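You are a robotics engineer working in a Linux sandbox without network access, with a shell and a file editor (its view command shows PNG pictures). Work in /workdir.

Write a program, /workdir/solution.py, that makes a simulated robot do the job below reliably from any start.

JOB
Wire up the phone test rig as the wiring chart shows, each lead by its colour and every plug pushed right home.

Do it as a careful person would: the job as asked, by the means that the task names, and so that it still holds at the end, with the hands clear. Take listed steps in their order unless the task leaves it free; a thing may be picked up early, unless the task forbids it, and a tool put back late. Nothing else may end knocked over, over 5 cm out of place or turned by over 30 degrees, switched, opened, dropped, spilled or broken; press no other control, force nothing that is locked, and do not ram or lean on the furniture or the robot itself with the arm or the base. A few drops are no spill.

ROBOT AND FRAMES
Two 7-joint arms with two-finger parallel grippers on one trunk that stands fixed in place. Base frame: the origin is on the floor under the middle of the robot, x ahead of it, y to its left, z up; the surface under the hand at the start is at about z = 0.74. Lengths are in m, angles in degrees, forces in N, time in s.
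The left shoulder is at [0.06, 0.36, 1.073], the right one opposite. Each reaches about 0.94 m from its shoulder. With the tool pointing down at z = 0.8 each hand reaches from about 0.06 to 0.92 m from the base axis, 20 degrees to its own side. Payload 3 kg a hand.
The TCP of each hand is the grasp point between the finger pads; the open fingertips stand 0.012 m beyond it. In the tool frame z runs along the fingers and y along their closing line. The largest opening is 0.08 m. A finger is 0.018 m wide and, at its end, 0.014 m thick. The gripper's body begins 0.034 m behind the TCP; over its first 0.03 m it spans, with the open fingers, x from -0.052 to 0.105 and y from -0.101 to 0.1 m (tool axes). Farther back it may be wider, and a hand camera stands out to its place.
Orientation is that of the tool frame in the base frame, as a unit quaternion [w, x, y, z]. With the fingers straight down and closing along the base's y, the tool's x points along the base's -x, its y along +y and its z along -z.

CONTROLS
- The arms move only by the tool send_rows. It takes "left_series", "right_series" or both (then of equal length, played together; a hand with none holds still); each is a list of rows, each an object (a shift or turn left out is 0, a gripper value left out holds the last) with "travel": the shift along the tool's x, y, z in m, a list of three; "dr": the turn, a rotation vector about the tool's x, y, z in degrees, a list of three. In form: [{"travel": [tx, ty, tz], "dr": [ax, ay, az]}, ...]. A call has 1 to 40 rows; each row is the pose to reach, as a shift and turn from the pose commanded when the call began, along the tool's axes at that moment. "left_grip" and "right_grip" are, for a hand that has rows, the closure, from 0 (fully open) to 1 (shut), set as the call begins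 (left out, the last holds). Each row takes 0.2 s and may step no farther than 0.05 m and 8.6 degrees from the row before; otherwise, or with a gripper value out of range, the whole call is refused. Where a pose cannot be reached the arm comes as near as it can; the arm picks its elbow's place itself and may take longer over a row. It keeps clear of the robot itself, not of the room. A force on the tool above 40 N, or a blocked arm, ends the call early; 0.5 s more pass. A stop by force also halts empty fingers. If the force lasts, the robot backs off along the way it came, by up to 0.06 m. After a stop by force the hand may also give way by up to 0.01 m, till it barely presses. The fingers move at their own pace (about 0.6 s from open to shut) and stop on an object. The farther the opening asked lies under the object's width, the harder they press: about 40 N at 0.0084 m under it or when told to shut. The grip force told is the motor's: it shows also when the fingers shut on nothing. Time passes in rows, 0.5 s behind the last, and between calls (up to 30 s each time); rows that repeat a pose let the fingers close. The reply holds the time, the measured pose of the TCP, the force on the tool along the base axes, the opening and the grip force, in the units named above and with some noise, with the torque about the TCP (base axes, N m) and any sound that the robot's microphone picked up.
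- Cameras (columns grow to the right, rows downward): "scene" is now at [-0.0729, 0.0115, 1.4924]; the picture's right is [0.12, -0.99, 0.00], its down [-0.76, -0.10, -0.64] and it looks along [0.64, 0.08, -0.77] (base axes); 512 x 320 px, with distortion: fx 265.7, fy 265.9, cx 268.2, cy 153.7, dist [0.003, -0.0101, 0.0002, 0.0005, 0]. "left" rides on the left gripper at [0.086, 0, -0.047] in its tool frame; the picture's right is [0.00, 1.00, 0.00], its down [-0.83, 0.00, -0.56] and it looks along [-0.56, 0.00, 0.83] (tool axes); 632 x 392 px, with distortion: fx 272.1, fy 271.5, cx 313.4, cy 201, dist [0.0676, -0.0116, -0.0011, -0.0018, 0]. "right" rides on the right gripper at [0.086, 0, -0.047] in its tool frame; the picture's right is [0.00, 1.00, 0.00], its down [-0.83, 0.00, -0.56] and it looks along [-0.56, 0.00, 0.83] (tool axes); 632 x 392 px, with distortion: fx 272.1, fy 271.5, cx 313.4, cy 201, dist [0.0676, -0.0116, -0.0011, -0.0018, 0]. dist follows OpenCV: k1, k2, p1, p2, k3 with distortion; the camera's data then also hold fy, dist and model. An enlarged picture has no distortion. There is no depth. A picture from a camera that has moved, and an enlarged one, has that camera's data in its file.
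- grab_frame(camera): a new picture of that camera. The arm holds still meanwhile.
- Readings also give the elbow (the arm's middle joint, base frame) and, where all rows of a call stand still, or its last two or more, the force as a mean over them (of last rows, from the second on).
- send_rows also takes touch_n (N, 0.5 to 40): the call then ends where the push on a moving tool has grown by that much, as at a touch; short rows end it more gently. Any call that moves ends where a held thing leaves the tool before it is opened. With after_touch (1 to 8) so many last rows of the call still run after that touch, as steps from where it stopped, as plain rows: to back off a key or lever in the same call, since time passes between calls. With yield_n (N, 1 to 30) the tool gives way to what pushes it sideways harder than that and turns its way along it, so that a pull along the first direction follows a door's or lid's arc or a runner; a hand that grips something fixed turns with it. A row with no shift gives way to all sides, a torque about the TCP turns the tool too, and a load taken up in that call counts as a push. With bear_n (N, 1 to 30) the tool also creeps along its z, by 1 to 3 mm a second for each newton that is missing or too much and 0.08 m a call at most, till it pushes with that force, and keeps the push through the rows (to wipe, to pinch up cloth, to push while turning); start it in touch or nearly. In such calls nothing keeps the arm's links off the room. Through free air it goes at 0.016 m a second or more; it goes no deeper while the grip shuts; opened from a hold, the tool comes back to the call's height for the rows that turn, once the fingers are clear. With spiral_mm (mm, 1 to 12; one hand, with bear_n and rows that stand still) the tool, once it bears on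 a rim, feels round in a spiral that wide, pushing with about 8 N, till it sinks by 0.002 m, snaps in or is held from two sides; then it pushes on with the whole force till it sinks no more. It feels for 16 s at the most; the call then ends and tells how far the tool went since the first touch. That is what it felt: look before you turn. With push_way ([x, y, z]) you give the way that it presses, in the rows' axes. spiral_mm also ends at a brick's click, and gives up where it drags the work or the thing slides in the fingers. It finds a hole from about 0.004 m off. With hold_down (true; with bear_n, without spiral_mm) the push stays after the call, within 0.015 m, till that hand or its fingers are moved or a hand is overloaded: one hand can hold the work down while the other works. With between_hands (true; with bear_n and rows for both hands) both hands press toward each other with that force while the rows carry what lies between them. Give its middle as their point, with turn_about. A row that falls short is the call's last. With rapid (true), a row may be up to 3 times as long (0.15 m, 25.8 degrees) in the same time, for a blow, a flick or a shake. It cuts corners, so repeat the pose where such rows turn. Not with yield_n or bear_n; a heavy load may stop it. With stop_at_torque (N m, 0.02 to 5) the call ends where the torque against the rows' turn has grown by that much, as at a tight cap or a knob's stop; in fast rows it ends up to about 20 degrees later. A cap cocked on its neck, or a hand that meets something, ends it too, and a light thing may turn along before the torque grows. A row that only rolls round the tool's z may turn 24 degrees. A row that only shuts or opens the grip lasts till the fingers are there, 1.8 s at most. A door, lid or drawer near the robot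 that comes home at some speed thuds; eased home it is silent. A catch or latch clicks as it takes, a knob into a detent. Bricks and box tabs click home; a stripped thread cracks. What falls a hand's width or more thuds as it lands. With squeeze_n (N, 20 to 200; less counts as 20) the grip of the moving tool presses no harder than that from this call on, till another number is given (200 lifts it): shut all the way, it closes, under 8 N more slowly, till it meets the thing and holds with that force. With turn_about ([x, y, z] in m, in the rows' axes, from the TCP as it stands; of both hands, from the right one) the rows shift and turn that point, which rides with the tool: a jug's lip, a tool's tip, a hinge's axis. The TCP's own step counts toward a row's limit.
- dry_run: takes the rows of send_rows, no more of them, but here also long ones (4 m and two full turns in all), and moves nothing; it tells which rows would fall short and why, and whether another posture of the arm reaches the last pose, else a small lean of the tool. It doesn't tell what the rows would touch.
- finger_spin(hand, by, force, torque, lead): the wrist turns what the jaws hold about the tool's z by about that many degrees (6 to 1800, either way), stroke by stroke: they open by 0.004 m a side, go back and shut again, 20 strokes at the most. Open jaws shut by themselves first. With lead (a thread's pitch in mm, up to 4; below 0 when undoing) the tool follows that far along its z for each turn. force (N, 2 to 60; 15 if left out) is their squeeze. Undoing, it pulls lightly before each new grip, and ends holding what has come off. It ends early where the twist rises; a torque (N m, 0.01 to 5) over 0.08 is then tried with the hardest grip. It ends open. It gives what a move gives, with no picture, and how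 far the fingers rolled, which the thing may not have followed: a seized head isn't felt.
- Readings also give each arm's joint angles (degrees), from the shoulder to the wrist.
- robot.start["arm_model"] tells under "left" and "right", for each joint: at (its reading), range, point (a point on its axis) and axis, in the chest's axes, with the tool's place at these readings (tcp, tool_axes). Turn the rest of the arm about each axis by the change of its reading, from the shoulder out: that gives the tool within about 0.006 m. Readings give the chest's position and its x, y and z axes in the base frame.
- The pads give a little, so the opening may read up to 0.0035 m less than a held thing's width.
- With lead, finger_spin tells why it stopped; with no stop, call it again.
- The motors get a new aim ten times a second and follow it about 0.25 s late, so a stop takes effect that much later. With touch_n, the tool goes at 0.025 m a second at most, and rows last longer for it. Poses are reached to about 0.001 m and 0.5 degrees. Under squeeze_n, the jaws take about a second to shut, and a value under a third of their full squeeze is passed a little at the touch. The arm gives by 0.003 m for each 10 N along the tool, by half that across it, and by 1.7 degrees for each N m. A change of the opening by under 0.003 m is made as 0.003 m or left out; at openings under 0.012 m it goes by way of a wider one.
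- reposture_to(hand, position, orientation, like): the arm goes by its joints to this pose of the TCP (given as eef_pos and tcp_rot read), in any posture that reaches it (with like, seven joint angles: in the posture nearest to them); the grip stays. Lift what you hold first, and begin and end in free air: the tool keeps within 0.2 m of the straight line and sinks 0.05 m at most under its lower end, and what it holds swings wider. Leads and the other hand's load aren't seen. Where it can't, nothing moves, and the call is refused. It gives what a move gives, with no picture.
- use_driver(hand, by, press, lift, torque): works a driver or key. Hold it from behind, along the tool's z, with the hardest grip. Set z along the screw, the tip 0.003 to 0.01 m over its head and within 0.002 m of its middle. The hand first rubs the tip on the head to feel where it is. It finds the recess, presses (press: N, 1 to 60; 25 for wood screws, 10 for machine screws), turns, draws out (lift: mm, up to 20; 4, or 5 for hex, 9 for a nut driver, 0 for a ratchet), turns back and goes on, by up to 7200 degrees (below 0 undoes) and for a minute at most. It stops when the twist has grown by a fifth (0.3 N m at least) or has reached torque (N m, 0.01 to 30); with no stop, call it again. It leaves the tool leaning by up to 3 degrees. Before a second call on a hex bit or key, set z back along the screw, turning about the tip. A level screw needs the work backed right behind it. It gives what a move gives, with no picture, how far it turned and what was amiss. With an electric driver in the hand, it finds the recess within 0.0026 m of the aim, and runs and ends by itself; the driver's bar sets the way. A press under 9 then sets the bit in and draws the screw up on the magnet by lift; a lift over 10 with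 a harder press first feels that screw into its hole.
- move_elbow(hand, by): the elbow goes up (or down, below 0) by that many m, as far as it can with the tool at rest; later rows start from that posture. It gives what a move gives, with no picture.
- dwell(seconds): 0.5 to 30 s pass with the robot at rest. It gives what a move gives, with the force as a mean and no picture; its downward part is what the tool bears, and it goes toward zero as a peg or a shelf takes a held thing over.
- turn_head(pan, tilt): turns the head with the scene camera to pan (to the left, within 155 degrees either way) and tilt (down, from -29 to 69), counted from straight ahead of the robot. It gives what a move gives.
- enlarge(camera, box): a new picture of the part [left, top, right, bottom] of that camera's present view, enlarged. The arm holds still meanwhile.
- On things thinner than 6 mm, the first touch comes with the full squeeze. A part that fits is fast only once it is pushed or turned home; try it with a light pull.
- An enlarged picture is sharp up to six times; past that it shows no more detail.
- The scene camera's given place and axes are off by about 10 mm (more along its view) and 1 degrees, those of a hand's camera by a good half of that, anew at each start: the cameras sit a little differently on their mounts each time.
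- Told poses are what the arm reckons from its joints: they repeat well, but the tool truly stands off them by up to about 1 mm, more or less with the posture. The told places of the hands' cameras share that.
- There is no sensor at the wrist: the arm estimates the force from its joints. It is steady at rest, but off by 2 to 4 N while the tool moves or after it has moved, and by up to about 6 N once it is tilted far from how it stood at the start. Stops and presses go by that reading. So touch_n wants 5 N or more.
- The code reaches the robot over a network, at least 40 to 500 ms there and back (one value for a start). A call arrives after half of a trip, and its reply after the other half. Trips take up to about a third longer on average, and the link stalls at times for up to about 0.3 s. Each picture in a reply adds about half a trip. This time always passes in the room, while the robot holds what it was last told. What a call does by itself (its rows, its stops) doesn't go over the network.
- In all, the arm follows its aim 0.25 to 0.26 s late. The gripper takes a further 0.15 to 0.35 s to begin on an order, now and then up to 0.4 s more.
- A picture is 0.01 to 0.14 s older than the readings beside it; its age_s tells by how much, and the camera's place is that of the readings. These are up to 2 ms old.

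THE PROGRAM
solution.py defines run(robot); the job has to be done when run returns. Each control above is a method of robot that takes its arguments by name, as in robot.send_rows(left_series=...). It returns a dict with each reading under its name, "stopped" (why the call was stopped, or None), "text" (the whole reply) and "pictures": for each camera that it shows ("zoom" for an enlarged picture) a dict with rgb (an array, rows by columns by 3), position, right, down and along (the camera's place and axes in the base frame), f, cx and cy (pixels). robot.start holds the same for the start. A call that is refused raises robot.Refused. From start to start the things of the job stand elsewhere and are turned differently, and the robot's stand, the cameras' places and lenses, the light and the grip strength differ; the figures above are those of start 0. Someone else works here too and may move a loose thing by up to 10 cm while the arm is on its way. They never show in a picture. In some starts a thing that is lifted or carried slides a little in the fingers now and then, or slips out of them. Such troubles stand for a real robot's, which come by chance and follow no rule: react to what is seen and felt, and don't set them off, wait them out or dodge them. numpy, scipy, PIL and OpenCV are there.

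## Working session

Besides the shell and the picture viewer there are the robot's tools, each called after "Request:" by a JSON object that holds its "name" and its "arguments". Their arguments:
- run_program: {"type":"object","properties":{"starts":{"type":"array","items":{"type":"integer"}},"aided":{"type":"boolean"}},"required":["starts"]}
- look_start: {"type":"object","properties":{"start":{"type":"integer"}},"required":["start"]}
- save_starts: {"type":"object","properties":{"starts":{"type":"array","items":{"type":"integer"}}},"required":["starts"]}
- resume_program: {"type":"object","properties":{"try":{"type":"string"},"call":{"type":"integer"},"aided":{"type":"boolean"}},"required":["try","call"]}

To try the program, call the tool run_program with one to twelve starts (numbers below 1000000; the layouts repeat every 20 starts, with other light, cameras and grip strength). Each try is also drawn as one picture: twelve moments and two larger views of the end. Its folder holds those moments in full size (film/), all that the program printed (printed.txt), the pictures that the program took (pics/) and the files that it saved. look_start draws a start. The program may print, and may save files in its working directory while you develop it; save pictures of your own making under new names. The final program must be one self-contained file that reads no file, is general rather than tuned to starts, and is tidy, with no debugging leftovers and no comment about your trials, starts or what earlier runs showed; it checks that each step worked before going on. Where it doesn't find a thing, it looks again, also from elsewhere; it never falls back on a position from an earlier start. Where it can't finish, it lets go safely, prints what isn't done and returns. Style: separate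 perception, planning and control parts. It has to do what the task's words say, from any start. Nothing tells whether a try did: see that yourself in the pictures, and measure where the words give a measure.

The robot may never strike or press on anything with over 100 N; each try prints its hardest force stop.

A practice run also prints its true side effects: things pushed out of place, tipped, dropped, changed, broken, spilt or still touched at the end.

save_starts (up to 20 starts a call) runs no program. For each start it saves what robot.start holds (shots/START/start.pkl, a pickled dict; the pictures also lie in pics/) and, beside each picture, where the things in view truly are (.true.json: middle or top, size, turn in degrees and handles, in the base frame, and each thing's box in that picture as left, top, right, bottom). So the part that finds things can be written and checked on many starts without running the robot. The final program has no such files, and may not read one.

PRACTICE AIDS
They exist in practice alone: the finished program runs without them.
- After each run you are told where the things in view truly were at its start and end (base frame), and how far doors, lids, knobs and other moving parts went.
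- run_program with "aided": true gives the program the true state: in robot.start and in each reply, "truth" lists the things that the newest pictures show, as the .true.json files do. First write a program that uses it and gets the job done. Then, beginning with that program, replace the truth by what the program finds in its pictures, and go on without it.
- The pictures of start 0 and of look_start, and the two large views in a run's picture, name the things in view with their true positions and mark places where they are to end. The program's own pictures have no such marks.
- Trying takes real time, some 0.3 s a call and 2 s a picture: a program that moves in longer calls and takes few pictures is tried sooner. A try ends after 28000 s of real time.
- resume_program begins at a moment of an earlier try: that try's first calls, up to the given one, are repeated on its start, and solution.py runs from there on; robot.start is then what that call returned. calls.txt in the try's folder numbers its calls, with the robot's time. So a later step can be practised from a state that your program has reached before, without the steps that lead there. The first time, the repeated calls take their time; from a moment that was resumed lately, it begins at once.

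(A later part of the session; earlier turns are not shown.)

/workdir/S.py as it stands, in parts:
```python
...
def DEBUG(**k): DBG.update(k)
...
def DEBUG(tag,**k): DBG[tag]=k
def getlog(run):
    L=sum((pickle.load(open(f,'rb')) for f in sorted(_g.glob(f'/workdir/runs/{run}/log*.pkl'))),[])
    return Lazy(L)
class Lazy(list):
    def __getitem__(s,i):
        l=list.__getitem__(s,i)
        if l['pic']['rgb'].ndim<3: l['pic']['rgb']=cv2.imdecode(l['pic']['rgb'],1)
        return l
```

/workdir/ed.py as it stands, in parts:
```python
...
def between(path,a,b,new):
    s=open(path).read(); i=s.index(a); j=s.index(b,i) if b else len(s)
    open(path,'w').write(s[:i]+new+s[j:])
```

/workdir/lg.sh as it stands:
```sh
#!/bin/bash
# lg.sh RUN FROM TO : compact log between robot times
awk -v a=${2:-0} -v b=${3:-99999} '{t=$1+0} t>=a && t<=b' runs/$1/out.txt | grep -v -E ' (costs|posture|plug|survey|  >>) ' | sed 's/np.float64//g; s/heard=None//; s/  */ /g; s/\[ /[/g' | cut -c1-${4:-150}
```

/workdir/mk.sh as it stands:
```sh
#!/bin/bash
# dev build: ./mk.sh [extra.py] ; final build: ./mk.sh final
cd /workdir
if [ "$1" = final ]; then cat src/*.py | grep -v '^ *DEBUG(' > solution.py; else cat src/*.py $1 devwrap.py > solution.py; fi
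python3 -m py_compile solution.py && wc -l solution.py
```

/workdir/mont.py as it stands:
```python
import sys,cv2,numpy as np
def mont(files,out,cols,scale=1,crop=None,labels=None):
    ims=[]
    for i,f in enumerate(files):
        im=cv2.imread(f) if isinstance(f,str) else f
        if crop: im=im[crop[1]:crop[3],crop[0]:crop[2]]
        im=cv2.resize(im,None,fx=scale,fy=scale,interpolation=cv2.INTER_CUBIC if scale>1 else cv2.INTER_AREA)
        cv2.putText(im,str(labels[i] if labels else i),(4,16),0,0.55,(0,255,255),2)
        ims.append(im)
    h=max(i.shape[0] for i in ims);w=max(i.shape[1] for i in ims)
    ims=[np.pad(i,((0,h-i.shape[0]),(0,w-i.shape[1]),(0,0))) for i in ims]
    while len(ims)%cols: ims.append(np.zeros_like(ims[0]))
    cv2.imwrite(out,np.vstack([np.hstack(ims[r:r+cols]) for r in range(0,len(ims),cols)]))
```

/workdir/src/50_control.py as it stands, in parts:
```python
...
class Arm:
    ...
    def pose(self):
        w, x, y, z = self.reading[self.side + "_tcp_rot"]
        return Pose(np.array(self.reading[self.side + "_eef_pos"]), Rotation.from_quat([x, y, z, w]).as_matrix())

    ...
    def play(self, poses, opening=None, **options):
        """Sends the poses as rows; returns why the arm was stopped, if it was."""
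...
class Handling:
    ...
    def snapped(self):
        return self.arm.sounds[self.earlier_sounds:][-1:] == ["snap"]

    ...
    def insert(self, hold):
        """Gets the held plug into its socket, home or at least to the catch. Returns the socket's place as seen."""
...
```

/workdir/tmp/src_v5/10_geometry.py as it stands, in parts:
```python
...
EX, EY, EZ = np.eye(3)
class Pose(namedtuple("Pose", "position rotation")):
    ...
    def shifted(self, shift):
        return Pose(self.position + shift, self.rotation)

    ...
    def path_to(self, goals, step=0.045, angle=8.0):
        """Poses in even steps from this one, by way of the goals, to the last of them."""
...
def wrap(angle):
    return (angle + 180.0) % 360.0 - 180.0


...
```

```bash
cd /workdir && cat S.py | head -60; cat devwrap.py; ./lg.sh 018_start3 89 200 170
```

```text
import glob as _g, json, pickle, time
DBG={}
def DEBUG(**k): DBG.update(k)
for _f in sorted(_g.glob('/workdir/src/*.py')): exec(compile(open(_f).read(),_f,'exec'))
from mont import mont
np.set_printoptions(precision=4,suppress=True,linewidth=200)
def load(path):
    p=json.load(open(path+'.json')); p['rgb']=cv2.imread(path+'.png')[:,:,::-1].copy(); return p
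CAM_AXES=np.array([[0,1,0],[-0.828,0,-0.5607],[-0.5607,0,0.828]]).T
def toolframe(l,h):
    st=l['state']; q=st[h+'_tcp_rot']
    return np.array(st[h+'_eef_pos']),Rotation.from_quat([*q[1:],q[0]]).as_matrix()
def tri(obs):
    A=np.zeros((3,3));b=np.zeros(3)
    for v,uv in obs:
        d=unit(v.rays([uv])[0]); M=np.eye(3)-np.outer(d,d); A+=M;b+=M@v.position
    return np.linalg.solve(A,b)
def true_plug(t):
    c,k=t['name'].split()[:2]; s=SHAPES[k]; yaw=wrap(t['yaw']+90)
    return Plug(c,k,np.array(t['centre'])+heading(yaw)*((0.009+s.length+s.tip)/2-s.tip),yaw,1)
def draw_pts(im,v,pts,col=(0,255,0)):
    w,n=outline(v,pts)
    for p in v.project(w@pts): cv2.circle(im,(int(p[0]*8),int(p[1]*8)),6,col,-1,cv2.LINE_AA,3)
def plug_pts(p): return p.front+body_points(SHAPES[p.kind])@turn(np.radians(p.yaw)*EZ).T
KINDS={'blue':['phone','usb'],'red':['banana'],'black':['banana'],'white':['usb','phone'],'yellow':['usb','power'],'green':['audio']}
def DEBUG(tag,**k): DBG[tag]=k
def getlog(run):
    L=sum((pickle.load(open(f,'rb')) for f in sorted(_g.glob(f'/workdir/runs/{run}/log*.pkl'))),[])
    return Lazy(L)
class Lazy(list):
    def __getitem__(s,i):
        l=list.__getitem__(s,i)
        if l['pic']['rgb'].ndim<3: l['pic']['rgb']=cv2.imdecode(l['pic']['rgb'],1)
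        return l


# ---- development only
import pickle as _pk, traceback as _tb, time as _time
np.set_printoptions(precision=4,suppress=True,linewidth=250)
_OUT=open('out.txt','w'); _LOG=[]; _ST={'t':0,'n':0}
def _fmt(v):
    if isinstance(v,(float,np.floating)): return f'{v:.4g}'
    if isinstance(v,np.ndarray): return str(np.round(v,4 if abs(v).max()<1.2 else 1))
    return str(v).replace('np.float64','').replace('array','').replace('\n','')
def DEBUG(tag,**k):
    print(f"{_ST['t']:.0f}s c{_ST['n']} p{len(_LOG)-1} {tag}",*[f'{a}={_fmt(b)}' for a,b in k.items()],file=_OUT,flush=True)
class _Rec:
    def __init__(s,r): s._r=r; s.start=r.start; s.Refused=r.Refused
    def __getattr__(s,name):
        def call(**k):
            import sys
            r=getattr(s._r,name)(**k); _ST['n']+=1; _ST['t']=r.get('time',_ST['t'])
            if name in('grab_frame','enlarge'):
                f=sys._getframe(1); loc={}
                if f.f_code.co_name=='look':
                    arm=f.f_locals['self']; loc={'ins':sorted(f.f_back.f_locals['self'].in_sockets()) if hasattr(f.f_back.f_locals.get('self'),'in_sockets') else None,'mount':arm.mount,'pose':tuple(arm.pose),'gap':arm.opening,'sockets':arm.sockets,'joints':arm.joints,'bulky':getattr(f.f_back.f_locals.get('self'),'bulky',None)}; f=f.f_back
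                for a in('hold','plug','guess','k','kind'):
                    if a in f.f_locals and isinstance(f.f_locals[a],(tuple,int,str,np.integer)): v=f.f_locals[a]; loc[a]=tuple(v) if isinstance(v,tuple) else v
                p=dict(r['pictures']['zoom' if name=='enlarge' else k['camera']]); p['rgb']=cv2.imencode('.png',p['rgb'])[1]
                _LOG.append(dict(cam=k['camera'],tag=f.f_code.co_name,pic=p,truth=r.get('truth'),t=_ST['t'],**loc))
            elif r.get('stopped') or r.get('heard'): DEBUG('  >>',stopped=r.get('stopped'),heard=r.get('heard'))
            return r
        return call
_run=run
def run(robot):
    try: _run(_Rec(robot))
    except Exception: print(_tb.format_exc()[-600:]); _tb.print_exc(file=_OUT)
    finally:
        DEBUG('finished',cpu=_time.process_time()); [_pk.dump(_LOG[i:i+70],open(f'log{i//70}.pkl','wb')) for i in range(0,len(_LOG),70)]
91s c52 p28 hover d=[-0.4923 0.0738 0. ] yaw=-0.1477 q=0.8839
96s c54 p28 gripped gap=0.0119 force=[-1.2 0.7 0.4] err=[-0.2596 0.9572 0.8 ]
123s c68 p37 close d=[0.2221 0.4334 0. ] yaw=-0.1108 q=0.9131 was=0.9206
123s c68 p37 STEP k=0 shift=None grasp=((-38.265), (16.0), (0.018), (0.013), (0.025), (12.8)) entry=None draw=0.008 bl=set() at=[0.5616 0.2577 0.744 ]
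126s c70 p38 hover d=[-0.3077 0.0431 0. ] yaw=0.2123 q=0.8757
132s c72 p38 gripped gap=0.0119 force=[-1.5 -0.4 1.6] err=[0.6798 0.1074 0.4531]
138s c75 p39 hold shift=[0.89 -0.0167 -0.1792] q=0.8037 up=0.000868 pitch=0 edge=0.9528
138s c75 p39 socket score=0.827 shift=[0. 0.6946 -0.4973]
143s c78 p39 probe at=[-4.2 -0.1 0. ] push=11.5 
144s c79 p39 push at=[-2.2 0.2 0.1] push=11.9 f=[-11.9 1.8 1.3] 
145s c80 p39 push at=[-0.2277 0.2468 0.3027] push=10.4 f=[-10.4 1.9 -0.1] heard=snap
164s c94 p47 close d=[0.1677 -0.431 0. ] yaw=0.5077 q=0.9209 was=0.9065
164s c94 p47 STEP k=4 shift=None grasp=((-22.228), (16.0), (0.018), (0.011), (0.02), (4.8)) entry=None draw=0.008 bl=set() at=[0.5674 0.017 0.7454]
168s c96 p48 hover d=[-0.0923 0.0923 0. ] yaw=-0.2308 q=0.8865
173s c98 p48 gripped gap=0.0095 force=[-0.5 -0.5 0.6] err=[0.4085 -0.0392 0.3531]
179s c101 p49 hold shift=[-1.07 0.015 0. ] q=0.5692 up=-0.2208 pitch=0 edge=0.9018
179s c101 p49 socket score=0.5708 shift=[0. -0.4919 -0.3528]
184s c104 p49 probe at=[-11.6 -0. -0.2] push=1 
185s c105 p49 probe at=[-9.2 0.1 -0.1] push=5.8 
186s c106 p49 probe at=[-7. 0.1 0.2] push=5.3 
188s c107 p49 probe at=[-5.4 0.5 0. ] push=13.7 
189s c108 p49 push at=[-4.9 0.5 0.1] push=17.4 f=[-17.4 3.9 0.5] 
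190s c109 p49 push at=[-2.5 0.2 -0.1] push=17.1 f=[-17.1 4.3 -0.6] 
191s c110 p49 push at=[-0.1071 0.2753 0.1485] push=20 f=[-20. 4.5 1. ] heard=snap
```

```bash
cd /workdir && cat > t30.py <<'E'
from S import *
import sys
for run in sys.argv[1:]:
    L=getlog(run); last={}
    for i in range(len(L)):
        l=list.__getitem__(L,i)
        for t in (l['truth'] or []):
            if 'plug' in t['name'] and abs(t['centre'][2]-0.776)<0.004 and abs(wrap(t['yaw']+90))<8:
                key=(t['name'],round(t['centre'][1],2))
                last.setdefault(key,[]).append((i,round(t['centre'][0]*1000,1)))
    print(run)
    for k,v in sorted(last.items(),key=lambda a:-a[0][1]):
        seq=[v[0]]+[b for a,b in zip(v,v[1:]) if abs(a[1]-b[1])>0.05]
        print('  ',k,seq[-5:])
E
python3 t30.py 018_start3 018_start7; python3 - <<'E'
import sys; sys.path.insert(0,'/workdir')
from S import *
L=getlog('018_start3'); print(list.__getitem__(L,len(L)-1)['truth'])
E
```

```text
018_start3
   ('blue phone plug', 0.26) [(40, 590.0)]
   ('blue usb plug', 0.18) [(81, 591.0)]
   ('red banana plug', 0.13) [(67, 593.0)]
   ('black banana plug', 0.09) [(75, 592.0)]
   ('red banana plug', 0.02) [(50, 593.0)]
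   ('black banana plug', -0.02) [(59, 591.0)]
   ('white usb plug', -0.06) [(120, 591.0)]
   ('yellow usb plug', -0.1) [(128, 590.0)]
   ('white phone plug', -0.19) [(134, 590.0)]
   ('yellow power plug', -0.32) [(103, 591.0)]
018_start7
   ('blue phone plug', 0.31) [(90, 691.0)]
   ('blue usb plug', 0.23) [(80, 691.0)]
   ('red banana plug', 0.18) [(40, 693.0)]
   ('black banana plug', 0.14) [(73, 692.0)]
   ('red banana plug', 0.07) [(64, 692.0)]
   ('black banana plug', 0.03) [(30, 693.0)]
   ('white usb plug', -0.01) [(102, 691.0)]
   ('yellow usb plug', -0.05) [(136, 691.0)]
   ('white phone plug', -0.14) [(129, 689.0)]
   ('yellow power plug', -0.27) [(142, 691.0)]
[{'name': 'blue lead', 'centre': [0.485, 0.222, 0.759], 'corners': [[0.57, 0.179, 0.776], [0.572, 0.261, 0.776], [0.421, 0.246, 0.744], [0.42, 0.202, 0.744]], 'top_z': 0.776}, {'name': 'blue phone plug', 'centre': [0.59, 0.261, 0.776], 'size': [0.013, 0.008, 0.042], 'yaw': -91.0, 'tilt': 91, 'foot_top_z': [0.771, 0.78]}, {'name': 'blue usb plug', 'centre': [0.591, 0.18, 0.776], 'size': [0.016, 0.009, 0.046], 'yaw': -90.0, 'tilt': 90, 'foot_top_z': [0.771, 0.781]}, {'name': 'red lead', 'centre': [0.485, 0.069, 0.758], 'corners': [[0.568, 0.022, 0.776], [0.568, 0.128, 0.776], [0.427, 0.088, 0.744], [0.423, 0.043, 0.743]], 'top_z': 0.776}, {'name': 'red banana plug', 'centre': [0.593, 0.128, 0.776], 'size': [0.011, 0.011, 0.054], 'yaw': -90.0, 'tilt': 90, 'foot_top_z': [0.77, 0.782]}, {'name': 'red banana plug', 'centre': [0.593, 0.022, 0.776], 'size': [0.011, 0.011, 0.054], 'yaw': -90.0, 'tilt': 90, 'foot_top_z': [0.77, 0.782]}, {'name': 'black lead', 'centre': [0.483, 0.033, 0.759], 'corners': [[0.566, -0.016, 0.776], [0.567, 0.086, 0.776], [0.42, 0.053, 0.746], [0.421, 0.008, 0.746]], 'top_z': 0.776}, {'name':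 'black banana plug', 'centre': [0.592, 0.086, 0.776], 'size': [0.011, 0.011, 0.054], 'yaw': -90.0, 'tilt': 90, 'foot_top_z': [0.77, 0.782]}, {'name': 'black banana plug', 'centre': [0.591, -0.016, 0.776], 'size': [0.011, 0.011, 0.054], 'yaw': -90.0, 'tilt': 90, 'foot_top_z': [0.77, 0.782]}, {'name': 'white lead', 'centre': [0.487, -0.121, 0.759], 'corners': [[0.572, -0.186, 0.776], [0.57, -0.058, 0.776], [0.431, -0.093, 0.744], [0.429, -0.146, 0.744]], 'top_z': 0.776}, {'name': 'white usb plug', 'centre': [0.591, -0.058, 0.776], 'size': [0.016, 0.009, 0.046], 'yaw': -90.0, 'tilt': 90, 'foot_top_z': [0.771, 0.781]}, {'name': 'white phone plug', 'centre': [0.59, -0.186, 0.776], 'size': [0.013, 0.008, 0.042], 'yaw': -92.0, 'tilt': 90, 'foot_top_z': [0.772, 0.78]}, {'name': 'yellow lead', 'centre': [0.498, -0.209, 0.763], 'corners': [[0.57, -0.321, 0.776], [0.569, -0.099, 0.778], [0.494, -0.135, 0.765], [0.457, -0.244, 0.75]], 'top_z': 0.778}, {'name': 'yellow usb plug', 'centre': [0.59, -0.098, 0.777], 'size': [0.016, 0.009, 0.046], 'yaw': -89.0, 'tilt': 87, 'foot_top_z': [0.771, 0.782]}, {'name': 'yellow power plug', 'centre': [0.591, -0.321, 0.776], 'size': [0.011, 0.011, 0.046], 'yaw': -90.0, 'tilt': 90, 'foot_top_z': [0.77, 0.782]}, {'name': 'green lead', 'centre': [0.484, -0.243, 0.758], 'corners': [[0.57, -0.215, 0.776], [0.424, -0.216, 0.743], [0.419, -0.261, 0.744], [0.569, -0.279, 0.776]], 'top_z': 0.776}]
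```

```bash
cd /workdir && cp -r src tmp/src_v6 && python3 - <<'E'
from ed import *
between('src/50_control.py','    def push(self, seat, most):','    def insert(self, hold):','''    def press(self, seat, most, enough=lambda: False):
        """Pushes ever harder, up to that force or a little past the seat, and keeps the hand on the socket's line."""
        arm = self.arm
        for _ in range(10):
            miss, force = arm.pose.position - seat.position, arm.force - self.idle_force
            if enough() or -force[0] > most or miss[0] > 0.0025:
                return
            ahead = np.clip((most + 3 + force[0]) / 3000, 0.001, 0.0027)
            aside = np.clip(0.00015 * force[1:] - 0.6 * miss[1:] + [0, 0.1 * ahead], -0.0012, 0.0012)
            if arm.play(arm.aim.path_to([arm.aim.shifted([ahead, *aside])], 0.0015)):
                return
            DEBUG("push", at=(arm.pose.position - seat.position) * 1000, push=self.idle_force[0] - arm.force[0], f=arm.force - self.idle_force, heard=arm.reading.get("heard"))

    def push(self, seat, most):
        """Pushes till the plug snaps in, which it does just before its stop, and then the rest of the way."""
        self.press(seat, most, self.snapped)
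        if self.snapped():
            past, friction = self.arm.pose.position[0] - seat.position[0], self.idle_force[0] - self.arm.force[0]
            self.press(seat.shifted(past * EX), np.clip(friction + 6, 18, 27))

''')
E
sed -n 268,296p src/50_control.py; ./mk.sh; python3 t25.py 018_start18:103,6:128,6
```

```text
            yield seat

    def press(self, seat, most, enough=lambda: False):
        """Pushes ever harder, up to that force or a little past the seat, and keeps the hand on the socket's line."""
        arm = self.arm
        for _ in range(10):
            miss, force = arm.pose.position - seat.position, arm.force - self.idle_force
            if enough() or -force[0] > most or miss[0] > 0.0025:
                return
            ahead = np.clip((most + 3 + force[0]) / 3000, 0.001, 0.0027)
            aside = np.clip(0.00015 * force[1:] - 0.6 * miss[1:] + [0, 0.1 * ahead], -0.0012, 0.0012)
            if arm.play(arm.aim.path_to([arm.aim.shifted([ahead, *aside])], 0.0015)):
                return
            DEBUG("push", at=(arm.pose.position - seat.position) * 1000, push=self.idle_force[0] - arm.force[0], f=arm.force - self.idle_force, heard=arm.reading.get("heard"))

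    def push(self, seat, most):
        """Pushes till the plug snaps in, which it does just before its stop, and then the rest of the way."""
        self.press(seat, most, self.snapped)
        if self.snapped():
            past, friction = self.arm.pose.position[0] - seat.position[0], self.idle_force[0] - self.arm.force[0]
            self.press(seat.shifted(past * EX), np.clip(friction + 6, 18, 27))

    def insert(self, hold):
        """Gets the held plug into its socket, home or at least to the catch. Returns the socket's place as seen."""
        for lowest, probes in ((CARRY_Z, PROBES[:1]), (0.0, PROBES)):
            place, hold = self.sight(hold, lowest)
            for seat in self.mouths(seated_pose(place, hold), probes):
                if self.devices.lets_push(place, hold, self.kind) or not self.sticks:
                    self.push(seat, 23 if self.sticks else 26)
1841 solution.py
103 6 q0.91 None 0.1
128 6 q0.91 None 0.1
```

View /workdir/tmp/a.png

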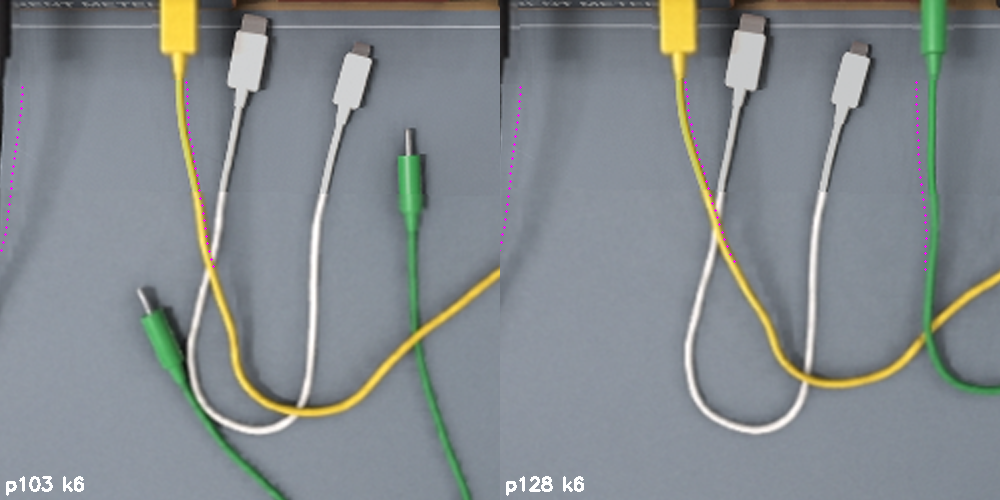

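```bash
cd /workdir && python3 p2.py 99 018_start18; cat src/40_plan.py
```

```text
start18  4 5 3 1 0 S2(p67,r49,c34) 2 S10(p83,r15,c60) 7 6!NOSTEP[103] 10 9 6!NOSTEP[128] S6~4(p134,r47,c40) 11~16 8!miss[151] S8(p157,r43,c30) 8 6~0 | 923s

# ======================================================================
# Planning: the order of the plugs
# ======================================================================

def curve(*handles):
    """Points of the Bézier curve with these handles, seen from above."""
    part, points = np.linspace(0, 1, 40)[:, None], [np.asarray(handle)[None, :2] for handle in handles]
    while len(points) > 1:
        points = [a + part * (b - a) for a, b in zip(points, points[1:])]
    return points[0]


def hindrance(cable, plug):
    """From 0 to 1, how much a cable along these points is in the way of taking the plug.

    Near the sockets, where it starts, it hangs high enough to be swept aside.
    """
    def distance(ahead):
        return np.linalg.norm(cable - (plug.front + ahead * heading(plug.yaw))[:2], axis=1).min()

    nearness = max(0.0, 1 - distance(-0.017) / 0.032, 1 - distance(0.005) / 0.015)
    return nearness * np.interp(cable[0, 0] - plug.front[0], (0.04, 0.08), (0.5, 1.0))


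def order_costs(sockets, mates, loose, plugged, hand, too_early):
    """For each socket, how much cables will hinder the rest of the job if its plug is the next one.

    `too_early` tells for each socket what it costs to serve it before each other one.
    """
    count = len(sockets)
    by_leg, by_arch = np.zeros((2, count, count))
    for k, mate in enumerate(mates):
        boot, mate_boot = sockets[[k, mate]] - 0.037 * EX
        bow = (0.235 - 0.4 * abs(boot[1] - mate_boot[1])) * EX
        for n, other in loose.items():
            by_arch[k, n] = hindrance(curve(boot, boot - bow, mate_boot - bow, mate_boot), other) / 2
        if k not in loose:
            continue
        leg = curve(boot, boot - 0.07 * EX, loose[k].front - 0.175 * heading(loose[k].yaw))
        for n, other in loose.items():
            by_leg[k, n] = hindrance(leg, other)
        if mate in loose:
            # One end must neither be carried across the other, which twists the lead, nor drag it far.
            middle = middle_of(loose[mate])
            beside = np.sign(mate - k) * (leg[abs(leg[:, 0] - middle[0]).argmin(), 1] - middle[1])
            drag = np.linalg.norm((boot - loose[mate].front)[:2]) - 0.15
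            by_leg[k, mate] = max(by_leg[k, mate], np.clip(1 - beside / 0.03, 0, 2)) + 3 * max(drag, 0)

    bits = 1 << np.arange(count)
    done = (np.arange(1 << count)[:, None] & bits) > 0
    costs = np.where(done, np.inf, (done & ~done[:, mates]) @ by_leg + (done & done[:, mates]) @ by_arch + ~done @ too_early.T)
    hands = np.array([socket.hand == hand for socket in SOCKETS], int)
    change = 0.12 * (hands != np.arange(2)[:, None])
    rest, now = np.zeros((1 << count, 2)), sum(1 << k for k in plugged)
    for state in range((1 << count) - 2, now, -1):
        rest[state] = (costs[state] + rest[state | bits, hands] + change).min(1)
    return costs[now] + rest[now | bits, hands] + change[1]


# ======================================================================
# Planning: grasps and paths
# ======================================================================

CARRY_Z = TABLE_Z + 0.068
FREE_Z = TABLE_Z + 0.22
HOVER = 0.045
NEAREST_X = 0.42
CAMERA_PLACE = np.array([0.086, 0.0, -0.047])
CAMERA_AXES = np.array([[0, 1, 0], [-0.828, 0, -0.5607], [-0.5607, 0, 0.828]]).T

# The gripper without its fingers: its body, the block on its front, and the camera.
HAND_POINTS = np.vstack([
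    box_points((-0.018, -0.102, -0.034), (0.018, 0.102, -0.045), 0.009),
    box_points((-0.022, -0.102, -0.045), (0.022, 0.102, -0.105), 0.015),
    box_points((-0.052, -0.020, -0.043), (-0.027, 0.020, -0.081), 0.01),
    [(x, y, -0.043) for x in np.arange(-0.052, -0.027, 0.002) for y in (-0.02, 0.0, 0.02)],
    [(x, y, z) for x, z in ((0.096, -0.049), (0.108, -0.069), (0.075, -0.060)) for y in (-0.013, 0.0, 0.013)],
])

# Ways to hold a plug: the tool's lean, and how far behind the plug's front it is.
HOLDS = ((16, 0.018), (20, 0.020), (24, 0.021), (28, 0.024))
SECOND_HOLDS = ((18, 0.018), (28, 0.021), (35, 0.0225))

# A plug meets its socket's catch about this far from home.
CATCH = 0.0047

# Cables above this height can be swept aside by fingers that pass over the plugs on the table.
SWEPT_Z = TABLE_Z + 0.016

# What counts against a grasp: each mm² of other leads under the fingers, that the plug is only moved aside,
# that the like has been tried, and that a hanging cable can't be swept out of the way.
CLUTTER_COST, SHIFT_COST, RETRY_COST, SNAG_COST = 2, 50, 45, 200

# `reach` is how far the plug's front lies from the tool; `width` is that of what is grasped.
# Where cables hang in the way, the shut fingers come down aside by `entry` and sweep in from there.
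# The lead is lifted off along `draw`; `blockers` are the colours of the leads that lie under the fingers.
Grasp = namedtuple("Grasp", "pose yaw lean reach width opening entry draw blockers cost")

# A grasp, the posture to set out from, and the way along which the lead is moved aside unless it is plugged in.
Step = namedtuple("Step", "grasp posture way")


def camera_pose(place, rotation):
    """The tool's pose that puts its camera at `place`."""
    return Pose(place - rotation @ CAMERA_PLACE, rotation)


def looking_at(point, rotation, distance):
    return camera_pose(point - distance * rotation @ CAMERA_AXES[:, 2], rotation)


def at_height(pose, height):
    return pose.shifted((height - pose.position[2]) * EZ)


def lowest_height(lean):
    """The tool's height at which its fingertips touch the table."""
    return TABLE_Z + 0.0112 * heading(lean)[0] + 0.009 * abs(heading(lean)[1])


def hold_for(kind, lean, reach, height):
    return Hold(attitude(0, lean).T @ [reach, 0, TABLE_Z + SHAPES[kind].height / 2 - height], lean)


def seated_pose(place, hold):
    """The tool's pose with the held plug right home."""
    rotation = attitude(0, hold.lean)
    return Pose(place - rotation @ hold.front, rotation)


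class Obstacles:
    """Upright boxes that the gripper has to keep off, each as its lowest and its highest corner."""

    def __init__(self, boxes):
        self.boxes = list(boxes)
        self.low, self.high = np.array(self.boxes).transpose(1, 0, 2)

    def clearance(self, pose, opening):
        fingers = [box_points(*box, 0.009) for box in finger_boxes(opening)]
        points = pose.place(np.vstack([HAND_POINTS, *fingers]))[:, None]
        outside = np.maximum(self.low - points, points - self.high)
        return (np.linalg.norm(np.maximum(outside, 0), axis=-1) + np.minimum(outside.max(-1), 0)).min()

    def route(self, start, goal, opening, lowest=0.0):
        """Poses that lead to the goal, no lower than `lowest` in between, and over what is in the way."""
        least = min(0.012, self.clearance(start, opening), self.clearance(goal, opening)) - 0.001
        for rise in np.arange(0, 0.16, 0.02):
            height = max(lowest, min(start.position[2], goal.position[2])) + rise
            ends = [at_height(pose, max(height, pose.position[2])) for pose in (start, goal)]
            if all(self.clearance(pose, opening) > least for pose in ends[0].path_to(ends[1:], 0.01, 4.0)):
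                break
        return [*(end for end, pose in zip(ends, (start, goal)) if end.position[2] > pose.position[2] + 0.001), goal]

    def lets_push(self, place, hold, kind, short=0.0):
        """Whether the hand stays clear of the rig with the held plug home, or that much short of it."""
        place = np.array([self.low[0, 0] - short, place[1], TABLE_Z + SOCKET_HEIGHT])
        return self.clearance(seated_pose(place, hold), SHAPES[kind].width) > 0.0024

    def second_hold(self, place, kind):
        """How to grip a plug that already sticks in its socket."""
        holds = [Hold(attitude(0, lean).T @ [reach, 0, -0.0085], lean) for lean, reach in SECOND_HOLDS]
        return next((hold for hold in holds if self.lets_push(place, hold, kind)), holds[-1])


def device_boxes(sockets):
    face, middle = sockets[:, 0].mean(), sockets[:, 1].mean() - np.mean([socket.offset for socket in SOCKETS])
    return [((face, middle + right, 0), (face + 0.25, middle + left, TABLE_Z + height)) for right, left, height in DEVICES]


def plugged_box(place, kind, margin=0.0):
    shape = SHAPES[kind]
    half = np.array([0, shape.width / 2 + margin, shape.height / 2 + margin])
    return place - half - (shape.length + BOOT_LENGTH + margin) * EX, place + half


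def standing_box(low, high, top):
    return (low[0], low[1], 0), (high[0], high[1], top)


def printer_boxes(low, high):
    """Round a label printer whose dark side shows between these corners, and round the label that overhangs its front."""
    inner, outer = low[1] - 0.003, max(high[1], low[1] + 0.13)
    return [standing_box((low[0] - 0.003, inner), (low[0] + 0.12, outer), TABLE_Z + 0.085),
            standing_box((low[0] - 0.042, inner + 0.018), (low[0], outer), TABLE_Z + 0.085)]


def lifting(grasp):
    """The poses by which a lead is lifted off the table, and drawn out from under other cables."""
    return [grasp.pose.shifted(0.006 * EZ), grasp.pose.shifted(0.014 * EZ + grasp.draw)]


class Planner:
    """Plans what one hand does next, from its map of the table."""

    # Where the fingers may come down beside a grasp, the nearest first.
    ENTRIES = np.vstack([np.zeros(3), *(far * heading(np.arange(0, 360, 15.0)) for far in np.arange(0.004, 0.05, 0.004))])

    def __init__(self, table, devices, obstacles, posture_for, plugged, tried):
        self.table, self.devices, self.obstacles, self.posture_for = table, devices, obstacles, posture_for
        self.tried, self.anchored = tried, {plug.colour for plug in plugged}
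        self.hanging, self.lying = np.zeros((0, 3)), dict(table.shares)
        for plug in plugged:
            cable = table.hanging_cable(plug)
            self.hanging = np.vstack([self.hanging, cable[cable[:, 2] > SWEPT_Z]])
            self.lying[plug.colour] = self.lying[plug.colour] * ~table.behind(cable[cable[:, 2] > SWEPT_Z], 0.009)

    def _patch(self, layer, middle, yaw, half_length, half_width):
        """Which square millimetres of an oblong on the table show a colour."""
        points = grid(middle, 0.001 * heading(yaw), 0.001 * heading(yaw + 90), round(half_length * 1000), round(half_width * 1000))
        return self.table.read(layer, points) > 0.6

    def _clutter(self, middle, yaw, opening, own):
        """For each colour, how much of cables and other plugs, in mm², lies where the fingers come down and close."""
        areas = {}
        for colour, layer in self.lying.items():
            patch = self._patch(layer, middle, yaw, 0.009, opening / 2 + 0.013)
            aside = abs(np.arange(patch.shape[1]) - patch.shape[1] // 2) * 0.001 - (opening - 0.009) / 2
            areas[colour] = (patch & (aside > {"black": 0.007, own: 0.004}.get(colour, -1))).sum()
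        return areas

    def _snags(self, middles, yaw, lean, opening):
        """Whether fingers that come down at these places meet a hanging cable, or get it between them."""
        offsets = (self.hanging - np.asarray(middles)[..., None, :] * [1, 1, 0] - TABLE_Z * EZ) @ turn(np.radians(yaw) * EZ)
        ahead, aside, height = np.moveaxis(offsets, -1, 0)
        return ((abs(aside) < opening / 2 + 0.0185) & (ahead < 0.014) & (ahead > -0.014 - height * np.tan(np.radians(lean)))).any(-1)

    def _entry(self, point, pose, yaw, lean):
        """The nearest place beside a grasp where the shut fingers can come down between the hanging cables, or None."""
        for entry in self.ENTRIES[~self._snags(point + self.ENTRIES, yaw, lean, 0.0)][:30]:
            if all(self.obstacles.clearance(pose.shifted(part * entry + 0.011 * EZ), 0.0) > 0.005 for part in (1.0, 0.5)):
                return entry
        return None

    def _is_pinned(self, plug):
        """Whether the cable of a plugged lead crosses the plug's front or tip."""
        shape = SHAPES[plug.kind]
        middle, aside = plug.front + (shape.tip / 2 - 0.003) * heading(plug.yaw), (shape.width / 2 + 0.005) * heading(plug.yaw + 90)
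        return any(min(self._patch(self.table.shares[colour], middle + way * aside, plug.yaw, shape.tip / 2 + 0.008, 0.002).sum()
                       for way in (1, -1)) > 5 for colour in self.anchored)

    def _grasp(self, plug, point, along, twist, lean, reach, width, height, cost):
        """The grasp with the fingertips at a point of the lead that runs `along` there, or None where it isn't free.

        The hand may come turned against the lead, which then turns along as the fingers close.
        """
        yaw, skew = wrap(along + twist), wrap(2 * twist) / 2
        opening = (width + 0.016 * abs(heading(skew)[1])) / heading(skew)[0] + 0.009
        ahead = 0.01 * heading(lean)[1]
        pose = Pose(np.r_[(point - ahead * heading(yaw))[:2], height], attitude(yaw, lean))
        if self.obstacles.clearance(pose, opening) < 0.005:
            return None
        entry, snags = None, self._snags(point, yaw, lean, opening)
        if snags:
            entry = self._entry(point, pose, yaw, lean)
            cost += SNAG_COST if entry is None else 5 + 400 * np.linalg.norm(entry)
        draw = -(0.026 if snags or not plug.score or self._is_pinned(plug) else 0.008) * heading(along + skew)
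        clutter = self._clutter(point, yaw, opening, plug.colour)
        blockers = {colour for colour, area in clutter.items() if area > 20}
        cost += CLUTTER_COST * max(clutter.values()) + 0.8 * abs(skew) + 0.15 * max(abs(yaw) - 45, 0)
        cost += 500 * max(NEAREST_X - pose.position[0], 0)
        return Grasp(pose, yaw, lean, reach + ahead * np.sign(heading(twist)[0]), width, opening, entry, draw, blockers, cost)

    def _body_grasps(self, plug, holds, twists):
        grasps = []
        for lean, reach in holds:
            back = reach - 0.01 * heading(lean)[1]
            grasps += [self._grasp(plug, plug.front - back * heading(plug.yaw), plug.yaw, twist, lean, back,
                                   SHAPES[plug.kind].width, lowest_height(lean) + 0.0012, 0.3 * abs(lean)) for twist in twists]
        return [grasp for grasp in grasps if grasp and plug.score]

    def _cable_grasps(self, plug):
        cable, grasps = self.table.trace_cable(plug), []
        for n in range(2, len(cable) - 2, 2):
            along, reach = yaw_of(cable[n - 2] - cable[n + 2]), SHAPES[plug.kind].length + BOOT_LENGTH + TRACE_STEP * n
            grasps += [self._grasp(plug, cable[n], along, twist, lean, reach, CABLE_WIDTH, lowest_height(lean) + 0.0005, 22 + 4 * n + 0.3 * lean)
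                       for lean, twist in ((0, 0), (12, 0), (12, 20), (12, -20), (12, 35), (12, -35), (0, 55), (0, -55), (0, 180))]
        return [grasp for grasp in grasps if grasp]

    def _direct_grasps(self, plug, place):
        """Grasps with which the plug can be pushed home at `place`."""
        holds = [(lean, reach) for lean, reach in HOLDS
                 if self.devices.lets_push(place, hold_for(plug.kind, lean, reach, lowest_height(lean) + 0.0012), plug.kind)]
        return self._body_grasps(plug, holds or HOLDS[-1:], (0, 10, -10, 20, -20))

    def blockers(self, plug, place):
        """The colours of the leads that are in the way of the best grasp for plugging the plug in."""
        grasps = self._direct_grasps(plug, place)
        return min(grasps, key=lambda grasp: grasp.cost).blockers if grasps else set()

    def _step(self, grasp, goals, way=None):
        posture = self.posture_for([grasp.pose.shifted(2 * HOVER * EZ), grasp.pose, *lifting(grasp), *goals])
        return None if posture is None else Step(grasp, posture, way)

    def _plug_step(self, grasp, plug, place):
        seat = seated_pose(place, hold_for(plug.kind, grasp.lean, grasp.reach, grasp.pose.position[2]))
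        return self._step(grasp, [at_height(grasp.pose, CARRY_Z), seat.shifted(-0.03 * EX), seat, seat.shifted(0.07 * EZ)])

    def _free_room(self, plug):
        """For each cell of the map, how far the nearest thing is, but for this end of a lead."""
        body = plug.front - np.arange(-0.012, 0.04, 0.004)[:, None] * heading(plug.yaw)
        busy = self.table.busy & ~self.table.behind(np.vstack([body, self.table.trace_cable(plug)]), 0.02)
        return ndimage.distance_transform_edt(~busy & self.table.seen) * self.table.STEP

    def _shift_step(self, grasp, plug, place, free, mate, mate_side):
        """How to lay the plug down in a free spot near its socket with this grasp, or None.

        Held far down its cable, the plug can only be pulled, and then points to where it came from.
        """
        facing = 0 if grasp.draw @ heading(grasp.yaw) < 0 else 180
        by_cable, trails = grasp.width == CABLE_WIDTH, grasp.reach > 0.065
        spots = grid(np.r_[place[0] - 0.125, plug.front[1:]], 0.01 * EX, 0.01 * EY, 8, 18).reshape(-1, 3)
        moves, yaws = np.linalg.norm(spots - plug.front, axis=1), trails * yaw_of((plug.front - spots).T)
        ends = spots - grasp.reach * heading(yaws)
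        room = np.min([self.table.read(free, spots - 0.018 * heading(yaws)), self.table.read(free, ends) + 0.005,
                       2 * self.table.read(free, spots + 0.005 * heading(yaws))], 0)
        cost = 0.5 * (moves + np.linalg.norm(spots - place, axis=1)) - 10 * np.minimum(room, 0.03)
        cost += 0.2 * self._snags(ends, 0, grasp.lean, grasp.width) + 10 * np.maximum(NEAREST_X - ends[:, 0], 0)
        cost += 0.01 * np.maximum(abs(yaws) - 40, 0) + trails * (moves < 0.04)
        if mate is not None:
            cost += 0.1 * (mate_side * (mate.front[1] - spots[:, 1]) < 0.02)
            cost += 10 * np.maximum(np.linalg.norm(spots - mate.front, axis=1) - 0.2, 0)
            if plug.colour in self.anchored:
                cost += 100 * np.maximum(np.linalg.norm(ends - mate.front, axis=1) + grasp.reach - CABLE_LENGTH - 0.04, 0)
        height = TABLE_Z + 0.04 if by_cable else CARRY_Z - 0.012
        for n in np.argsort(cost)[:300]:
            end = Pose(np.r_[ends[n, :2], grasp.pose.position[2] + 0.002], attitude(yaws[n] + facing, grasp.lean))
            turning = at_height(end, height).shifted(0.02 * by_cable * heading(yaws[n]))
            again = Pose(np.r_[(spots[n] - 0.02 * heading(yaws[n]))[:2], TABLE_Z + 0.015], attitude(yaws[n], 20))
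            if all(self.obstacles.clearance(pose, 0.03) > 0.01 for pose in (again, end, turning)):
                way = [*self.obstacles.route(lifting(grasp)[-1], turning, grasp.width, height), end]
                return self._step(grasp, way, way)
        return None

    def next_step(self, plug, place, mate, mate_side):
        """The cheapest way to plug the plug in at `place`, or to move it to where it lies handier, or None.

        `mate` is the lead's other plug, if it is known; its socket lies to the left for a `mate_side` of 1.
        """
        shifts = self._cable_grasps(plug) + self._body_grasps(plug, ((0, 0.017), (12, 0.021)), (0, 15, -15, 30, -30))
        shifts += self._body_grasps(plug, ((0, 0.015),), (45, -45, 60, -60, 180))
        options = [(grasp, False) for grasp in self._direct_grasps(plug, place)] + [(grasp, True) for grasp in shifts]

        def cost(option):
            grasp, shifted = option
            alike = sum((step.way is not None) == shifted and np.linalg.norm(step.grasp.pose.position - grasp.pose.position) < 0.011
                        for step in self.tried)
            return grasp.cost + SHIFT_COST * shifted + RETRY_COST * alike

        free = self._free_room(plug)
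        for grasp, shifted in sorted(options, key=cost)[:60]:
            step = self._shift_step(grasp, plug, place, free, mate, mate_side) if shifted else self._plug_step(grasp, plug, place)
            if step:
                return step
        return None
```

```bash
cd /workdir && cat t25.py; sed -n '/^def trace_cable\|    def trace_cable/,/return/p' src/30_leads.py; ./lg.sh 018_start18 440 700 200 | grep -E "STEP|MISHAP|close"
```

```text
# replay the planner on logged close looks: t25.py RUN:p,k:p,k ...   (p = the table view of the close look)
from S import *
import sys
COL='blue blue red black red black white yellow white green green yellow'.split()
st=pickle.load(open('shots/0/start.pkl','rb'))
def planner_of(l,closeups=()):
    S=l['sockets']; meter=S.mean(0)-np.mean([s.offset for s in SOCKETS])*EY
    v=View(l['pic'],l['mount']); ks=l.get('ins') or []
    v.hide(*[Pose(*l['pose']).place(box_points(*b)) for b in finger_boxes(l['gap'],0.002)],*[box_points(*plugged_box(S[j],SOCKETS[j].kind,0.002)) for j in ks])
    t=TableMap(v,meter,closeups)
    K=Kinematics(st,l['cam']); j0=l['joints'] if 'joints' in l else K.follow(K.rest,K.forward(K.rest)[0].path_to([Pose(*l['pose'])]))[0]
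    bulky=sum((l.get('bulky') or {}).values(),[])
    ob=Obstacles(device_boxes(S)+bulky+[standing_box(a,b,b[2]) for a,b in [plugged_box(S[j],SOCKETS[j].kind) for j in ks]])
    return t,Planner(t,Obstacles(device_boxes(S)),ob,lambda g:K.best_posture(j0,g),[Plug(COL[j],SOCKETS[j].kind,S[j],0,1) for j in ks],[]),ks,S
def draw(t,pl,step,centre=None):
    Z=2; im=cv2.resize(np.ascontiguousarray(t.rgb[:,:,::-1]),None,fx=Z,fy=Z,interpolation=cv2.INTER_CUBIC); px=lambda p:tuple(int(a*Z+Z/2) for a in t.cells(p)[::-1])
    for p in pl.hanging: cv2.circle(im,px(p),1,(255,0,255),-1)
    if step:
        g=step.grasp
        for pose,o,col in [(g.pose,g.opening,(0,255,255))]+([(step.way[-1],g.opening,(255,255,0))] if step.way else [])+([(g.pose.shifted(g.entry),0,(0,128,255))] if g.entry is not None else []):
            for b in finger_boxes(o):
                q=pose.place(box_points(*b)); q=q[q[:,2]<np.median(q[:,2])]; cv2.polylines(im,[cv2.convexHull(np.array([px(p) for p in q]))],True,col,1)
    return im[:250*Z,(330-125)*Z:(330+125)*Z]
def replay(L,n,k):
    l=L[n]; c=L[n-1]; cv=View(c['pic'],c['mount']); t,pl,ks,S=planner_of(l,[cv]); plug=refit_plug(cv,Plug(*c['plug']))
    if plug.score<0.5: plug=Plug(*c['plug'])._replace(score=0.0)
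    mate=[j for j in range(12) if COL[j]==COL[k] and j!=k][0]; t0=time.time()
    step=pl.next_step(plug,S[k],Plug(COL[mate],SOCKETS[mate].kind,S[mate],0,1) if mate in ks else None,np.sign(k-mate))
    print(n,k,f'q{plug.score:.2f}',step and (np.round([*step.grasp[1:6],step.grasp.cost],3),step.grasp.entry,step.grasp.blockers,step.way and step.way[-1].position),round(time.time()-t0,1))
    im=draw(t,pl,step); cv2.putText(im,f'p{n} k{k}',(5,490),0,0.6,(255,255,255),2); return im
def sheet(ims,cols=3):
    cols=min(cols,len(ims))
    while len(ims)%cols: ims.append(0*ims[0])
    cv2.imwrite('tmp/a.png',np.vstack([np.hstack(ims[i:i+cols]) for i in range(0,len(ims),cols)]))
if __name__=='__main__':
    ims=[]
    for a in sys.argv[1:]:
        run,*items=a.split(':'); L=getlog(run)
        for it in items: ims.append(replay(L,*map(int,it.split(','))))
    sheet(ims)
    def trace_cable(self, plug, length=0.14):
        """Points on the map along the plug's cable, from its boot on. It runs on in arcs, also under other cables."""
        boot = plug.front - (SHAPES[plug.kind].length + BOOT_LENGTH) * heading(plug.yaw)
        own = self.shares[plug.colour]
        likely = cv2.GaussianBlur(np.maximum(own, 0.25 * self.busy.astype(np.float32)), (0, 0), 0.8)
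        kinks, bends = np.mgrid[-15:16:3, -6:6.1:0.75].reshape(2, -1, 1)
        yaws, weights = kinks + bends * np.arange(13), np.linspace(0.11, 0.044, 13)
        path, yaw, sure = [self._at_height(boot, self.HEIGHT)], plug.yaw + 180, 1
        while len(path) * TRACE_STEP < length and len(path) < sure + 15:
            arcs = path[-1] + np.cumsum(TRACE_STEP / 2 * heading(yaw + yaws), axis=1)
            scores = self.read(likely, arcs) @ weights
            best = np.argmax(scores - (0.004 * abs(kinks[:, 0]) + 0.012 * abs(bends[:, 0])) * scores.max())
            if scores[best] < 0.1:
                break
            yaw += yaws[best, 2]
            path.append(arcs[best, 1])
            if self.read(own, arcs[best, :3]).mean() > 0.4:
                sure = len(path)
        return np.array(path[:sure])
444s c258 p93 close d=[-0.2425 -0.1227 0. ] yaw=-0.5077 q=0.8895 was=0.9378
444s c258 p93 STEP k=7 shift=None grasp=((-1.431), (16.0), (0.018), (0.016), (0.025), (4.8)) entry=None draw=0.008 bl=set() at=[0.567 -0.3135 0.7445]
491s c285 p103 close d=[-0.3553 -0.3728 0. ] yaw=-0.03692 q=0.9078 was=0.8978
491s c285 p103 STEP k=6 shift=None grasp=None entry=None draw=None bl=None at=[0.6143 -0.1759 0.7445]
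491s c285 p103 MISHAP what=the white lead can't be reached
500s c296 p111 close d=[-0.572 0.0117 0. ] yaw=-0.02769 q=0.9063 was=0.9106
500s c296 p111 STEP k=10 shift=None grasp=((2.28), (28.0), (0.024), (0.011), (0.02), (8.4)) entry=None draw=0.008 bl=set() at=[0.5802 -0.2588 0.7454]
552s c329 p120 close d=[0.0563 -0.3411 0. ] yaw=-0.6 q=0.9081 was=0.9029
552s c329 p120 STEP k=9 shift=None grasp=((49.348), (16.0), (0.018), (0.011), (0.02), (5.452)) entry=None draw=0.008 bl=set() at=[0.4858 -0.1101 0.7454]
601s c356 p128 close d=[0.3208 0.2936 0. ] yaw=-0.01846 q=0.9055 was=0.901
601s c356 p128 STEP k=6 shift=None grasp=None entry=None draw=None bl=None at=[0.6147 -0.1755 0.7445]
601s c356 p128 MISHAP what=the white lead can't be reached
609s c365 p134 close d=[-0.0808 -0.0536 0. ] yaw=-0.01846 q=0.8999 was=0.8979
609s c365 p134 STEP k=6 shift=[0.5623 -0.1108 0.7553] grasp=((-10.505), (12.0), (0.047), (0.004), (0.013), (40.2)) entry=[-0.002 -0.0035 0. ] draw=0.026 bl=set() at=[0.6415 -0.1808 0.7445]
646s c383 p140 close d=[-0.0069 -0.0304 0. ] yaw=-0.6554 q=0.8851 was=0.8912
646s c383 p140 STEP k=11 shift=None grasp=((-54.262), (28.0), (0.024), (0.011), (0.026), (39.189)) entry=[-0.0155 -0.0041 0. ] draw=0.026 bl=set() at=[0.5409 -0.3431 0.7454]
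```

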